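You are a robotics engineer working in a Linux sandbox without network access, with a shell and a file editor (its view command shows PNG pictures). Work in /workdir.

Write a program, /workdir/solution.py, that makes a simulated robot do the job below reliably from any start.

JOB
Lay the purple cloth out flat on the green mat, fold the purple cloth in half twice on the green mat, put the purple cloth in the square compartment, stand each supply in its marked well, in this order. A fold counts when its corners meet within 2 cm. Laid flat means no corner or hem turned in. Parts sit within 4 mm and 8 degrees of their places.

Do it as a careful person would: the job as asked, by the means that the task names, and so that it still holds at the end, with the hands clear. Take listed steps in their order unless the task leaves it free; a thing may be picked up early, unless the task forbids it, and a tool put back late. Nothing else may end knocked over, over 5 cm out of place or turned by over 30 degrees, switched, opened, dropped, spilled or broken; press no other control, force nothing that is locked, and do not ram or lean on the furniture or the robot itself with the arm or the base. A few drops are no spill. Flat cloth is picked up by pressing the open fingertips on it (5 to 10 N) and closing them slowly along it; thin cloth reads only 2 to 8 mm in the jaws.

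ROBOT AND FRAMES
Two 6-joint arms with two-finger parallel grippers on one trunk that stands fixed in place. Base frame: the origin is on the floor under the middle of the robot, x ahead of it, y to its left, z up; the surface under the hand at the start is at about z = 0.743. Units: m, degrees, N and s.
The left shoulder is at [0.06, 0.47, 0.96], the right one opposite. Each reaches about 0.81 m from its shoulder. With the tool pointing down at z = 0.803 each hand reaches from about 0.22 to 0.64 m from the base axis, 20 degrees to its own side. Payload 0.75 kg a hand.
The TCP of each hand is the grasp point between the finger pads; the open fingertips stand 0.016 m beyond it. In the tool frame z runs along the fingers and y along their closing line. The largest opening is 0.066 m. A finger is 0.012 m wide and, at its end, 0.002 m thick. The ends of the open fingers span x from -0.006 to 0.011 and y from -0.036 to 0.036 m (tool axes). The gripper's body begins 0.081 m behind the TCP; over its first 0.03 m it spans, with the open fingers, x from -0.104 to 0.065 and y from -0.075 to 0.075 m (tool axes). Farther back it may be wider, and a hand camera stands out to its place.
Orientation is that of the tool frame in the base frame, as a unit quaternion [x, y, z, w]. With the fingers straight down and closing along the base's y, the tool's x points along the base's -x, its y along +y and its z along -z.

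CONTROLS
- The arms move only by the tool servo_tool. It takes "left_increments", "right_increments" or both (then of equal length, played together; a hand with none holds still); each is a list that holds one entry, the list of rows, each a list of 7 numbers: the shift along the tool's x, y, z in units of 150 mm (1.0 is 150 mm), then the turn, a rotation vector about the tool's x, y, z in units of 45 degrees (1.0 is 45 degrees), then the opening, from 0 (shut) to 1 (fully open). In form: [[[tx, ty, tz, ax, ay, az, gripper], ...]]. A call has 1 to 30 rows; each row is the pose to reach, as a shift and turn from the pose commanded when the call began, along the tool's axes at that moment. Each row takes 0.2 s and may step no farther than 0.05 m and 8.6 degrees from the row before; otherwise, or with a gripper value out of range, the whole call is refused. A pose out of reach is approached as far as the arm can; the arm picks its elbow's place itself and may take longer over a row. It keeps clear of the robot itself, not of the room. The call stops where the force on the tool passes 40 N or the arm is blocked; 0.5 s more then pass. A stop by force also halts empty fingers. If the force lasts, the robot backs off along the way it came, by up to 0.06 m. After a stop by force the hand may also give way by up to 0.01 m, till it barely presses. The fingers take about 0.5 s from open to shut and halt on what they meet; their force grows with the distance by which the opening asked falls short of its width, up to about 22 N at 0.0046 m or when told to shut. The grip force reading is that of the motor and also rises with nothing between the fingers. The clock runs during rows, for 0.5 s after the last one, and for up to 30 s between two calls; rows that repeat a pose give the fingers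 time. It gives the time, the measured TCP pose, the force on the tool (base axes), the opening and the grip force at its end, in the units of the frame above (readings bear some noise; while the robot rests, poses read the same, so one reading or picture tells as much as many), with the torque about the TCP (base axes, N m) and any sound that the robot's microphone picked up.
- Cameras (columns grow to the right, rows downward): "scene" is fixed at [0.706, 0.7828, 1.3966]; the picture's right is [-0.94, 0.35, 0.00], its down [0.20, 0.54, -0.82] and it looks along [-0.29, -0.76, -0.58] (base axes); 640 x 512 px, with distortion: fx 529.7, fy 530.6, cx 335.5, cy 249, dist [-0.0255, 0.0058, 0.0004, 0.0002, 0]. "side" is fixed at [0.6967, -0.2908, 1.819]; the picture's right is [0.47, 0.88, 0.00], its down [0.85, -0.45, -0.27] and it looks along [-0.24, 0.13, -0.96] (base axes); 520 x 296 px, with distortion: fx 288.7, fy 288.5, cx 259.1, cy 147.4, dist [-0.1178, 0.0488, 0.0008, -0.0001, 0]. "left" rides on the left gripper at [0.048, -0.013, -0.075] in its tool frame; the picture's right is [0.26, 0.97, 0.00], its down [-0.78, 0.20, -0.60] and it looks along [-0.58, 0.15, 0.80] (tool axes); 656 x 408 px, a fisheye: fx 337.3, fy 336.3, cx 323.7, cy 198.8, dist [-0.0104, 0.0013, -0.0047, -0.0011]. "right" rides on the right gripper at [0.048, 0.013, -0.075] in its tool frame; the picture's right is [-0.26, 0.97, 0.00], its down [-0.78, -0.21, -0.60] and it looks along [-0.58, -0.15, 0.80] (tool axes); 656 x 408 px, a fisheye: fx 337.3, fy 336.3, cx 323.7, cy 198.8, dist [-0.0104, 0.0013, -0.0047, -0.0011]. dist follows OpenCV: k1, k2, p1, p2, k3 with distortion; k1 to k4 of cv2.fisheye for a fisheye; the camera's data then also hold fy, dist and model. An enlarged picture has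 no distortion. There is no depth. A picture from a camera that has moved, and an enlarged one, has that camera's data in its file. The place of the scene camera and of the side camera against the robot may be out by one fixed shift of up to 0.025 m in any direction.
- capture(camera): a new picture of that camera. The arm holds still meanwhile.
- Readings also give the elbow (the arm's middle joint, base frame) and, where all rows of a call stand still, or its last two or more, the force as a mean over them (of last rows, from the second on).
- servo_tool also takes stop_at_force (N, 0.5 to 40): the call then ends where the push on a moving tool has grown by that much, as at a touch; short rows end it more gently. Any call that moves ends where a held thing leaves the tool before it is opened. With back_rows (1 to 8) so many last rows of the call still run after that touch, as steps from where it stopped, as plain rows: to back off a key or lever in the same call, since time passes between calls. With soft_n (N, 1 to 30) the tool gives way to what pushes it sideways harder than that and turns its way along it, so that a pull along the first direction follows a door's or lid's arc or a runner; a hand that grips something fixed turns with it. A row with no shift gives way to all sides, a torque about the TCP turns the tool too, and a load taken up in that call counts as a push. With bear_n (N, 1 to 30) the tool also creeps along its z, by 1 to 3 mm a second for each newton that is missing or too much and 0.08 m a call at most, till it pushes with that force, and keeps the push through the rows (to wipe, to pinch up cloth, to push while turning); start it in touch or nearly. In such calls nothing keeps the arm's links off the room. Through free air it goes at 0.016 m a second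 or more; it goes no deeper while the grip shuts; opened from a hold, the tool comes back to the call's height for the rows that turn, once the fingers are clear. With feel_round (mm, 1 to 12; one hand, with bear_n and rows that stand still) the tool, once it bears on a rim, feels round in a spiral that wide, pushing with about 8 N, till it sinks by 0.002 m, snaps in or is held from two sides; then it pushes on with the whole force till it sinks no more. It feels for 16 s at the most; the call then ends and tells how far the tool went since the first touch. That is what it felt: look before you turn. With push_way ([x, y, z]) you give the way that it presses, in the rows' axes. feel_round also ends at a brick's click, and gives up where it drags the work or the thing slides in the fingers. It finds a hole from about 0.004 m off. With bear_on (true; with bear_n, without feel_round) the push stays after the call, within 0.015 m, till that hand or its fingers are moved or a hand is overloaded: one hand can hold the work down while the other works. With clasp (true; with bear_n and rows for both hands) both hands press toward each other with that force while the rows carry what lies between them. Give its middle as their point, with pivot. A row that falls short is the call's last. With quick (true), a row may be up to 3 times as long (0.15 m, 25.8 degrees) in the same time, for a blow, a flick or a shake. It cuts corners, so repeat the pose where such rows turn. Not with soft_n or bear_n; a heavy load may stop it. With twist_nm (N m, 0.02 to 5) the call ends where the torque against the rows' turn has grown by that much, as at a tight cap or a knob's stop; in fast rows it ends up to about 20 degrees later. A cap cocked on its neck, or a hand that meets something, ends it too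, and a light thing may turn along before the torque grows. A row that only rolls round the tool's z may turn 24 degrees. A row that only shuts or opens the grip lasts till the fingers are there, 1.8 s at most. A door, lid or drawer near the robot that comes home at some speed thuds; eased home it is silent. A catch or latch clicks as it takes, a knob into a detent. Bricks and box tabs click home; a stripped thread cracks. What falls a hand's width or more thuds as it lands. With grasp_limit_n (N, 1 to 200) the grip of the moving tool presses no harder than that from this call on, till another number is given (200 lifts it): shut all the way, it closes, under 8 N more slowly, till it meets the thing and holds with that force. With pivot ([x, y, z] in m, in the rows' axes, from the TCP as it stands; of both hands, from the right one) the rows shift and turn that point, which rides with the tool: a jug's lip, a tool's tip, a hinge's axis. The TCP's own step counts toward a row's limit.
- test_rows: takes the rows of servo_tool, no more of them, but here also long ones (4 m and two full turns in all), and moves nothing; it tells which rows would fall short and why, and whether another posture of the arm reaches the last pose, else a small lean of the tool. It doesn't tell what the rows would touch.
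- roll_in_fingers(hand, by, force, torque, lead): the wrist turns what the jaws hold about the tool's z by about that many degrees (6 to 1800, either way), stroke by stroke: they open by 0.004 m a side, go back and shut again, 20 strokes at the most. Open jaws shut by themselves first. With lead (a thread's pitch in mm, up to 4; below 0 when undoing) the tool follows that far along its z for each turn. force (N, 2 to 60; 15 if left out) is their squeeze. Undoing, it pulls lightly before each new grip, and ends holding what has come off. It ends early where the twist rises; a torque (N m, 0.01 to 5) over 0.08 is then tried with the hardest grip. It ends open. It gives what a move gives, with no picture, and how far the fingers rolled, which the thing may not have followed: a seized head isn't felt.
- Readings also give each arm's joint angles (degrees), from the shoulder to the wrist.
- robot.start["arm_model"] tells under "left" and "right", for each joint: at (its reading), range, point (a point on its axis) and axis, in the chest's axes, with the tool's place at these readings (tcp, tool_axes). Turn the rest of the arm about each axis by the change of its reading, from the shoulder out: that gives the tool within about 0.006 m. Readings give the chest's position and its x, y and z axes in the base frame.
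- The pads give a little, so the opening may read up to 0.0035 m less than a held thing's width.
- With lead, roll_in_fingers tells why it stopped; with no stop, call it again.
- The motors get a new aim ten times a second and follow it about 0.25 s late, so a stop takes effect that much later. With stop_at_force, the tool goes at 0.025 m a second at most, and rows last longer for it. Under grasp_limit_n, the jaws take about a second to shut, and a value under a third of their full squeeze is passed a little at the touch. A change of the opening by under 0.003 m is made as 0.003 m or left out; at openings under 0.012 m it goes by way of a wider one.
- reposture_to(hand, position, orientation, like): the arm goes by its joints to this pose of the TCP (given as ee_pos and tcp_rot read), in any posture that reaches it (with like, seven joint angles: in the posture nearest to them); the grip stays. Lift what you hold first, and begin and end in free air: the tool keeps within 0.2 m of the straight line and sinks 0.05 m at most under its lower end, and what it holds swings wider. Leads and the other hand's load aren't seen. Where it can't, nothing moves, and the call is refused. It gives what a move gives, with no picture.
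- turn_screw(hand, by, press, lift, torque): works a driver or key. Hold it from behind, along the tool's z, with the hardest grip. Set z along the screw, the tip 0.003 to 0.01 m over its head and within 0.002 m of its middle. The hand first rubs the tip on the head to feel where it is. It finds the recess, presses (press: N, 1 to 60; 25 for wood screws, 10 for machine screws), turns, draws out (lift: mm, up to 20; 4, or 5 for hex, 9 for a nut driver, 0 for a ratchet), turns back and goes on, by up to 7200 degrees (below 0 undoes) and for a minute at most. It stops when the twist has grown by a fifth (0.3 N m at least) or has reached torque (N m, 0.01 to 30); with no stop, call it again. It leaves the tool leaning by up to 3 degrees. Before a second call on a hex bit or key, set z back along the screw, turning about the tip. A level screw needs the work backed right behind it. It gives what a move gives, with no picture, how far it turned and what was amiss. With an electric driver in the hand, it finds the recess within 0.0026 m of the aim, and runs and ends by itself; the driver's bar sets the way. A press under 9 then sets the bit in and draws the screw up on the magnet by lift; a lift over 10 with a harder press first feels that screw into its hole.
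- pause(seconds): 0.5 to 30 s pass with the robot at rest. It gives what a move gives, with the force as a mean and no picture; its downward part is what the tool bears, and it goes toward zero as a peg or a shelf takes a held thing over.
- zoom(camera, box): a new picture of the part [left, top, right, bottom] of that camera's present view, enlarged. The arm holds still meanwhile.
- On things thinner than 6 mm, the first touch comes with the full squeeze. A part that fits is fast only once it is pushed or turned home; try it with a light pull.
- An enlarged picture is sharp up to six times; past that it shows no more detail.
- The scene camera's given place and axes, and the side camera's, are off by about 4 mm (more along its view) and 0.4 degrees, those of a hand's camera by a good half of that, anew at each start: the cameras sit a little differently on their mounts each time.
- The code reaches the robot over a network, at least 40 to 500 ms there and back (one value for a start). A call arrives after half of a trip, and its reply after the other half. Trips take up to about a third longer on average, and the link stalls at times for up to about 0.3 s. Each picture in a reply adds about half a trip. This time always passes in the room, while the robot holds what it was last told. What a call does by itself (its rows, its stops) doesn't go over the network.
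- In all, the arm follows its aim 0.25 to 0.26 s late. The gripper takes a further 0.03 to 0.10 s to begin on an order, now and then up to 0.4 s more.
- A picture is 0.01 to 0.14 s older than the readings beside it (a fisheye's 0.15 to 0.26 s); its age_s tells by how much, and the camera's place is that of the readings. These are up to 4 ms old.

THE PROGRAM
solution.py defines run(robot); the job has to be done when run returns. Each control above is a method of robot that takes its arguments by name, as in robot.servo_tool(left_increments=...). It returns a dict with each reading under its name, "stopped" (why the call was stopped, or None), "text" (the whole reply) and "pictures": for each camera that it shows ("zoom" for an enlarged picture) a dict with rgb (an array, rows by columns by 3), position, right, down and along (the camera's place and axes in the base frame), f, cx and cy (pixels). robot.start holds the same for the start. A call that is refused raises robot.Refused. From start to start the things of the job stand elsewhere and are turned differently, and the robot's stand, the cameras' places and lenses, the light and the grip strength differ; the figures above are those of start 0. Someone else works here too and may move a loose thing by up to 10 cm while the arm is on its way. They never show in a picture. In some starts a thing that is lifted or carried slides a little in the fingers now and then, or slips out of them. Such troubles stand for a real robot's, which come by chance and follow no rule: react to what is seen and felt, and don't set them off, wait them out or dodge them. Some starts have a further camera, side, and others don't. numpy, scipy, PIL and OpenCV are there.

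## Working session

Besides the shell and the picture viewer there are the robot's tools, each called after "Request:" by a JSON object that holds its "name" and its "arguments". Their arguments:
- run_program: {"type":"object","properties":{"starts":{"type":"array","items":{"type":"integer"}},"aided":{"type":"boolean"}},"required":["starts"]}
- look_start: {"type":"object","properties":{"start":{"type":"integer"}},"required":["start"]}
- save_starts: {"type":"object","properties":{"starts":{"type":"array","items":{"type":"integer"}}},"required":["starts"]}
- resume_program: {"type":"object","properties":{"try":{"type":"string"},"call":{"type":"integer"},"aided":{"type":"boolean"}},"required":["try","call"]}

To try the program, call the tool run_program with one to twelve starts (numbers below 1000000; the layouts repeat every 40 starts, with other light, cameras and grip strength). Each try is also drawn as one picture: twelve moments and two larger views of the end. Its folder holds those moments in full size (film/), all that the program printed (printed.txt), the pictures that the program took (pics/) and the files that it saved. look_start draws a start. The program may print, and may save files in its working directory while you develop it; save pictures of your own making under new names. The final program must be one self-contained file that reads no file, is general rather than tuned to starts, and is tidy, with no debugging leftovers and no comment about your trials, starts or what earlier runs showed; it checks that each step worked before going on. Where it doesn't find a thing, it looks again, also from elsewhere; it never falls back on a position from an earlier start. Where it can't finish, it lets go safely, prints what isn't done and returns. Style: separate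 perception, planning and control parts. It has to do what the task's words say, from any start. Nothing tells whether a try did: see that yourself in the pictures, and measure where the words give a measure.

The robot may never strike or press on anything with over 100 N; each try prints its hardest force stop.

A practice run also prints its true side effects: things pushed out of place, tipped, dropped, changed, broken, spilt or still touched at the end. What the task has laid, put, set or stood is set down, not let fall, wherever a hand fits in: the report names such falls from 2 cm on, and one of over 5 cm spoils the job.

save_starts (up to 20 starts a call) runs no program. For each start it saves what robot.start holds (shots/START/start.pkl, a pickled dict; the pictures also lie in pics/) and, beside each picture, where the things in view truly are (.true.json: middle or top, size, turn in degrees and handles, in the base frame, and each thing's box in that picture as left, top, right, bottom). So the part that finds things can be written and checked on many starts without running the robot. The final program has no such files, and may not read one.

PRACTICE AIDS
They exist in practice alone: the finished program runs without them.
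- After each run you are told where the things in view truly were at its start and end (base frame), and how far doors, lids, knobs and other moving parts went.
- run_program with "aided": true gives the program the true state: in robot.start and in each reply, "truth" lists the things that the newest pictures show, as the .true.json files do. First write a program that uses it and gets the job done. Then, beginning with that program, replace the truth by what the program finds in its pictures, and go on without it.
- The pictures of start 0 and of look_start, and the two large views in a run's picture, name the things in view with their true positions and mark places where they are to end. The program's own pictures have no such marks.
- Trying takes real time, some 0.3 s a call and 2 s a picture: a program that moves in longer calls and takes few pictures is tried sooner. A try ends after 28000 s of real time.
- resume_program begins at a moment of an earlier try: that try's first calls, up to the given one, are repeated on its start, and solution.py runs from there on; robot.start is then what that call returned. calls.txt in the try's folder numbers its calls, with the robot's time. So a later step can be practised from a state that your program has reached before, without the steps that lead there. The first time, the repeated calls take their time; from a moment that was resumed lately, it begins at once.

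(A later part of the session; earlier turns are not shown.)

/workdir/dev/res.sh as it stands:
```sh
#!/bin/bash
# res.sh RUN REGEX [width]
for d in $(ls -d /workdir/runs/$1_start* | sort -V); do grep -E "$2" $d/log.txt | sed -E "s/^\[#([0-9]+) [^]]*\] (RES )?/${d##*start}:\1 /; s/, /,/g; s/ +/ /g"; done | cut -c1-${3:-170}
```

View /workdir/pics/m.png

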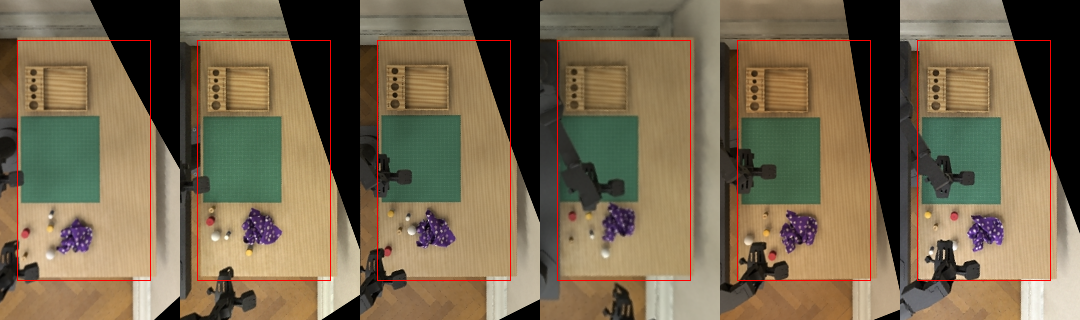

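```bash
cd /workdir/dev; cat ed.py; grep -h "  sight " ../runs/035_start*/log.txt | sed -E 's/^\[[^]]*\] +sight //' | awk '{k=$1" "$2; s=$4; gsub(/[][,]/,"",s); a[k]=a[k]" "s} END{for(k in a) print k, a[k]}' | sort; cat dry.py; grep -n "def tool_axes" -A8 src/10_geometry.py; grep -n "def swung" -A5 src/10_geometry.py; grep -n "MAT_HALF =\|MAT_Z =" src/*.py
```

```text
import re,glob
def _find(text):
    hits=[f for f in sorted(glob.glob('/workdir/dev/src/*.py')) if text in open(f).read()]
    assert len(hits)==1,(text,hits); return hits[0]
def sub(old,new):
    f=_find(old); s=open(f).read(); assert s.count(old)==1,(old,s.count(old)); open(f,'w').write(s.replace(old,new))
def fn(name,new):
    "replace a top-level function or class (new='' deletes it)"
    head=('\ndef %s('%name) if name[0].islower() else '\nclass %s'%name
    f=_find(head); s=open(f).read(); a=s.index(head)+1; m=re.search(r'\n\n\n(?=\S)',s[a:]); b=a+m.end() if m else len(s)
    open(f,'w').write((s[:a]+(new.strip('\n')+'\n\n\n' if new else '')+s[b:]).rstrip('\n')+'\n')
left foam  0.9 0.92 0.92 0.92 0.67 0.7 0.66 0.69 0.67 0.71 0.68 0.71 0.65 0.68 0.69 0.7 0.67 0.7 0.68 0.71 0.67 0.71 0.68 0.7 0.67 0.7 0.67 0.7 0.94 0.9 0.63 0.73 0.68 0.71 0.68 0.71 0.7 0.71 0.62 0.73 0.67 0.71 0.68 0.71 0.62 0.73 0.68 0.6 0.67 0.68 0.71
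left glue  0.74 0.74 0.69 0.76 0.79 0.72 0.69 0.79
left pin  0.71 0.76 0.67 0.73 0.48 0.79 0.49 0.81
left ribbon  0.92 0.93 0.92 0.92 0.94 0.93 0.92 0.92
left thread  0.52 0.47 0.51 0.7 0.49 0.47 0.53 0.7 0.49 0.47 0.51 0.47 0.51 0.47 0.51 0.53 0.53 0.53 0.54 0.6 0.55 0.53 0.52 0.52
right foam  0.93 0.94 0.94 0.94 0.94 0.94
right glue  0.73 0.73 0.69 0.81 0.78 0.78 0.79
right pin  0.82 0.75 0.88 0.76 0.88 0.88 0.88 0.82
right ribbon  0.92 0.9 0.92 0.89 0.91 0.92 0.91 0.91
right thread  0.68 0.66 0.65 0.66 0.66 0.64 0.66 0.69
import sys,os,pickle,json,numpy as np
from scipy.spatial.transform import Rotation as Rot
n=int(sys.argv[1]); src=open('/workdir/solution.py').read()
class Dry:
    class Refused(Exception): pass
    def __init__(s):
        s.start=pickle.load(open(f'/workdir/shots/{n%20}/start.pkl','rb')); s.start['truth']=json.load(open(f'/workdir/shots/{n%20}/pics/000_scene.true.json'))['things']; s.s=dict(s.start,text='')
    def servo_tool(s,**kw):
        s.s=dict(s.s)
        for h in('left','right'):
            if h+'_increments' in kw:
                r=np.array(kw[h+'_increments'][0]); assert len(r)<=30 and np.isfinite(r).all(); q=3 if kw.get('quick') else 1
                p=np.vstack([np.zeros(7),r]); assert np.linalg.norm(np.diff(p[:,:3],axis=0),axis=1).max()*.15<=.05*q
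                R=Rot.from_rotvec(p[:,3:6]*45,degrees=True); assert np.degrees((R[:-1].inv()*R[1:]).magnitude()).max()<=8.6*q
                R0=Rot.from_quat(s.s[h+'_tcp_rot']); P=s.s[h+'_ee_pos']+R0.apply(p[:,:3]*.15); Z=(R0*R).apply([0,0,1])
                d=np.linalg.norm(P-.2*Z-[.06,.47 if h=='left' else -.47,.96],axis=1).max()
                if d>0.6: print('OVERREACH',h,round(d,3),'t',s.s['time'],P[-1].round(2))
                s.s[h+'_ee_pos']=list(P[-1]); s.s[h+'_tcp_rot']=list((R0*R[-1]).as_quat()); s.s[h+'_opening']=max(r[-1,6]*.066,.002); k=len(r)
        s.s['time']+=k*.2+.6; return s.s
    def reposture_to(s,hand,position,orientation,like): s.s=dict(s.s); s.s[hand+'_ee_pos']=position; s.s[hand+'_tcp_rot']=orientation; return s.s
    def pause(s,seconds): s.s=dict(s.s,time=s.s['time']+seconds); return s.s
    def capture(s,camera): return dict(text='',pictures={camera:dict(s.start['pictures'][camera])})
    def zoom(s,camera,box): return dict(text='',pictures={'zoom':dict(s.start['pictures'][camera])})
FAKE='''
SHAPES=[[(-.1,-.1),(.05,-.05),(.1,.1),(-.03,.06)],[(-.12,.13),(-.1,0),(.14,-.17),(.02,.1)],[(.1,.18),(-.14,.02),(.1,-.2)],[(-.15,-.15),(.15,-.15),(.15,.1),(.1,.15),(-.15,.15)],[(-.163,-.163),(.163,-.163),(.163,.163),(-.163,.163)]]
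def R(c,a,b,deg): return np.array([(-a,-b),(a,-b),(a,b),(-a,b)])@turn(UP*math.radians(deg))[:2,:2].T+c
_survey=survey
def survey(rig,mat,*a):
    if a and a[0]>0.2: return _survey(rig,mat,*a)
    v=rig.look("side"); p=np.array(SHAPES.pop(0) if len(SHAPES)>1 else SHAPES[0])+(work_centre(mat)-mat)[:2]*(FOLDS[0]==0); v.rgb=np.zeros_like(v.rgb)+MAT_COLOUR.astype(np.float32)
    cv2.fillPoly(v.rgb,[v.project(at_height(p+mat[:2],MAT_Z)).round().astype(np.int32)],(75,40,110)); SPY.robot.start['truth'][:]=[dict(t,own_corners=at_height(p[[0,1,-2,-1]]+SPY.truth['green mat']['top'][:2],MAT_Z+.05),lies_open=1) if t['name']=='purple cloth' else t for t in SPY.robot.start['truth']]; rig.pause(); return Silhouette([v],mat)
FOLDS=[0]; _fold=hang_and_lay; _flat=is_flat
def is_flat(shape,slack=0): return _flat(shape,0.006) and slack>0
Silhouette.agrees_with=lambda *a:True
_slide=slide
def slide(rig,shape,goal,swing): _slide(rig,shape,goal,swing); SHAPES[:]=[R(goal[:2]-SPY.mat[:2],.165 if FOLDS[0]==1 else .082,.082,1)]
def check_grip(*a): pass
def find_supply(sights,s,*a): find_supply.scores=0; return Stance(true_centre(s) if TN[s] in SPY.truth else np.array([.4,.3,.76]),UP)
def sight_supply(rig,hand,supply,near,mat): return near
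_fw=fit_wells; _se=is_seated; _fs=fit_supply
def fit_wells(v,c,*a): _fw(v,c,*a); return c,1.0
def is_seated(*a): _se(*a); return np.random.rand()>0.6
def fit_supply(v,s,st,*a,**k): _fs(v,s,st,*a,**k); return st,0.9
def hang_and_lay(rig,hold,crease,*a):
    r=_fold(rig,hold,crease,*a); FOLDS[0]+=1; c=(crease-SPY.mat)[:2]+[0.066,0]
    SHAPES[:]=[R(c,.082,.165 if FOLDS[0]==1 else .082,-2)]; return r
for _n in "gathered is_folded is_stowed".split():
    if _n in globals(): globals()[_n]=(lambda f: lambda *a,**k: [f(*a,**k),True][1])(globals()[_n])
'''
os.system(f'rm -rf /tmp/dry_start{n}'); os.makedirs(f'/tmp/dry_start{n}'); os.chdir(f'/tmp/dry_start{n}')
g={'__name__':'sol'}; exec(compile(src,'/workdir/solution.py','exec'),g); g['calibrate_arms']=lambda *a:None; exec(FAKE,g); g['run'](Dry()); os.system('tail -n %s log.txt | cut -c1-200'%(sys.argv[2] if len(sys.argv)>2 else 6))
96:def tool_axes(yaw=0.0, tilt=0.0, toward=None):
97-    """Fingers down, the camera facing `yaw`, the tips then swung by `tilt` toward a bearing."""
98-    down = turn(UP * math.radians(yaw)) @ np.diag([-1.0, 1.0, -1.0])
99-    way = heading(yaw if toward is None else toward)
100-    return turn(np.cross(way, UP) * math.radians(tilt)) @ down
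101-
102-
103-def swung(tips, toward, degrees):
104-    """The pose turned about its fingertips so that they point more toward a bearing."""
103:def swung(tips, toward, degrees):
104-    """The pose turned about its fingertips so that they point more toward a bearing."""
105-    return pose(tips[:3, 3], turn(np.cross(heading(toward), UP) * math.radians(degrees)) @ tips[:3, :3])
106-
107-
108-def tilt_of(axis):
src/10_geometry.py:20:MAT_Z = 0.743
src/10_geometry.py:22:MAT_HALF = np.array([0.20, 0.22])
```

```bash
cd /workdir/dev; ./res.sh 035 "RES ([0-9]+ after|  smoothed|nipped)" 130 | grep -E "^163" | head -50
```

```text
163:30 nipped [('l',1.7,22,0)]
163:38 0 after trail: area 0.52 open 0.52 corners(mm,mat) [[-194,-55,1],[-56,45,3],[209,187,10],[23,59,1]]
163:48 nipped [('l',1.7,26,43),('r',1.7,22,0)]
163:54 1 after skew: area 0.50 open 0.5 corners(mm,mat) [[-154,-150,1],[62,-36,2],[-159,200,25],[97,19,1]]
163:66 nipped [('l',1.7,22,0),('r',2.0,26,24)]
163:77 2 after hem: area 0.85 open 0.82 corners(mm,mat) [[177,-115,1],[117,216,1],[-149,195,25],[-106,-123,10]]
163:89 nipped [('l',1.7,22,0),('r',2.3,22,19)]
163:100 3 after hem: area 0.57 open 0.56 corners(mm,mat) [[-183,-147,13],[83,-56,7],[226,22,-2],[104,-240,-1]]
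163:107 nipped [('r',10.9,22,2)]
163:113 4 after trail: area 0.37 open 0.37 corners(mm,mat) [[216,-186,9],[-71,-142,8],[-9,57,1],[51,-93,1]]
163:122 nipped [('l',1.7,22,0),('r',2.6,22,14)]
163:131 5 after skew: area 0.58 open 0.58 corners(mm,mat) [[-139,-212,1],[-29,22,1],[-64,214,3],[101,-70,1]]
163:140 nipped [('l',1.7,22,0),('r',1.7,22,0)]
163:149 6 after hem: area 1.00 open 0.96 corners(mm,mat) [[183,-126,5],[199,184,1],[-131,193,4],[-126,-136,6]]
163:172 smoothed 0 [[2,1,20,4],[2,5,3,4]] [332,329,329,327] open 0.95 13 [4,1,4,6]
163:181 nipped [('l',1.7,22,0),('r',1.7,22,0)]
163:190 7 after hem: area 1.01 open 0.98 corners(mm,mat) [[180,-135,5],[199,176,1],[-131,188,7],[-130,-145,4]]
163:209 smoothed 0 [[3,1,21,6],[2,5,5,2]] [335,325,327,335] open 0.97 13 [4,1,7,4]
163:221 nipped [('l',1.7,22,0),('r',2.3,22,0)]
163:231 8 after hem: area 1.00 open 0.97 corners(mm,mat) [[158,-150,5],[191,160,1],[-137,189,4],[-153,-141,7]]
163:244 smoothed 0 [[3,1,18,6],[2,5,3,4]] [332,325,327,328] open 0.95 13 [4,1,3,7]
163:254 smoothed 1 [[2,1,24,5],[2,8,5,3]] [334,332,331,330] open 0.97 14 [4,1,3,7]
163:271 nipped [('l',2.0,22,16),('r',1.7,23,8)]
163:283 9 after hem: area 0.85 open 0.82 corners(mm,mat) [[164,117,4],[-142,184,1],[-168,-127,26],[76,-181,7]]
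163:297 nipped [('l',2.6,22,18),('r',2.0,22,0)]
163:308 10 after hem: area 0.88 open 0.85 corners(mm,mat) [[-119,159,6],[137,195,12],[155,-135,1],[-114,-144,18]]
163:318 smoothed 0 [[15,1,1,3],[3,2,3,3]] [332,283,324,291] open 0.84 16 [3,12,1,11]
163:328 smoothed 1 [[13,1,2,3],[3,2,3,2]] [330,290,336,290] open 0.87 16 [3,11,1,11]
163:341 nipped [('l',1.7,22,25),('r',2.0,22,18)]
163:352 11 after hem: area 0.92 open 0.89 corners(mm,mat) [[151,165,2],[-130,159,21],[-131,-144,4],[172,-140,8]]
163:369 smoothed 0 [[1,9,10,18],[3,3,3,3]] [330,300,333,297] open 0.87 22 [2,20,10,10]
163:379 smoothed 1 [[2,8,9,16],[2,3,4,2]] [331,306,331,298] open 0.88 20 [1,20,9,11]
163:392 nipped [('l',1.7,22,24),('r',1.7,22,16)]
163:400 12 after hem: area 0.96 open 0.93 corners(mm,mat) [[-166,169,11],[129,216,13],[152,-99,6],[-153,-130,2]]
163:416 smoothed 0 [[9,7,13,4],[3,4,4,2]] [324,320,327,321] open 0.92 14 [7,13,5,2]
163:426 smoothed 1 [[15,5,7,4],[4,3,6,2]] [331,323,321,330] open 0.94 15 [8,15,1,2]
```

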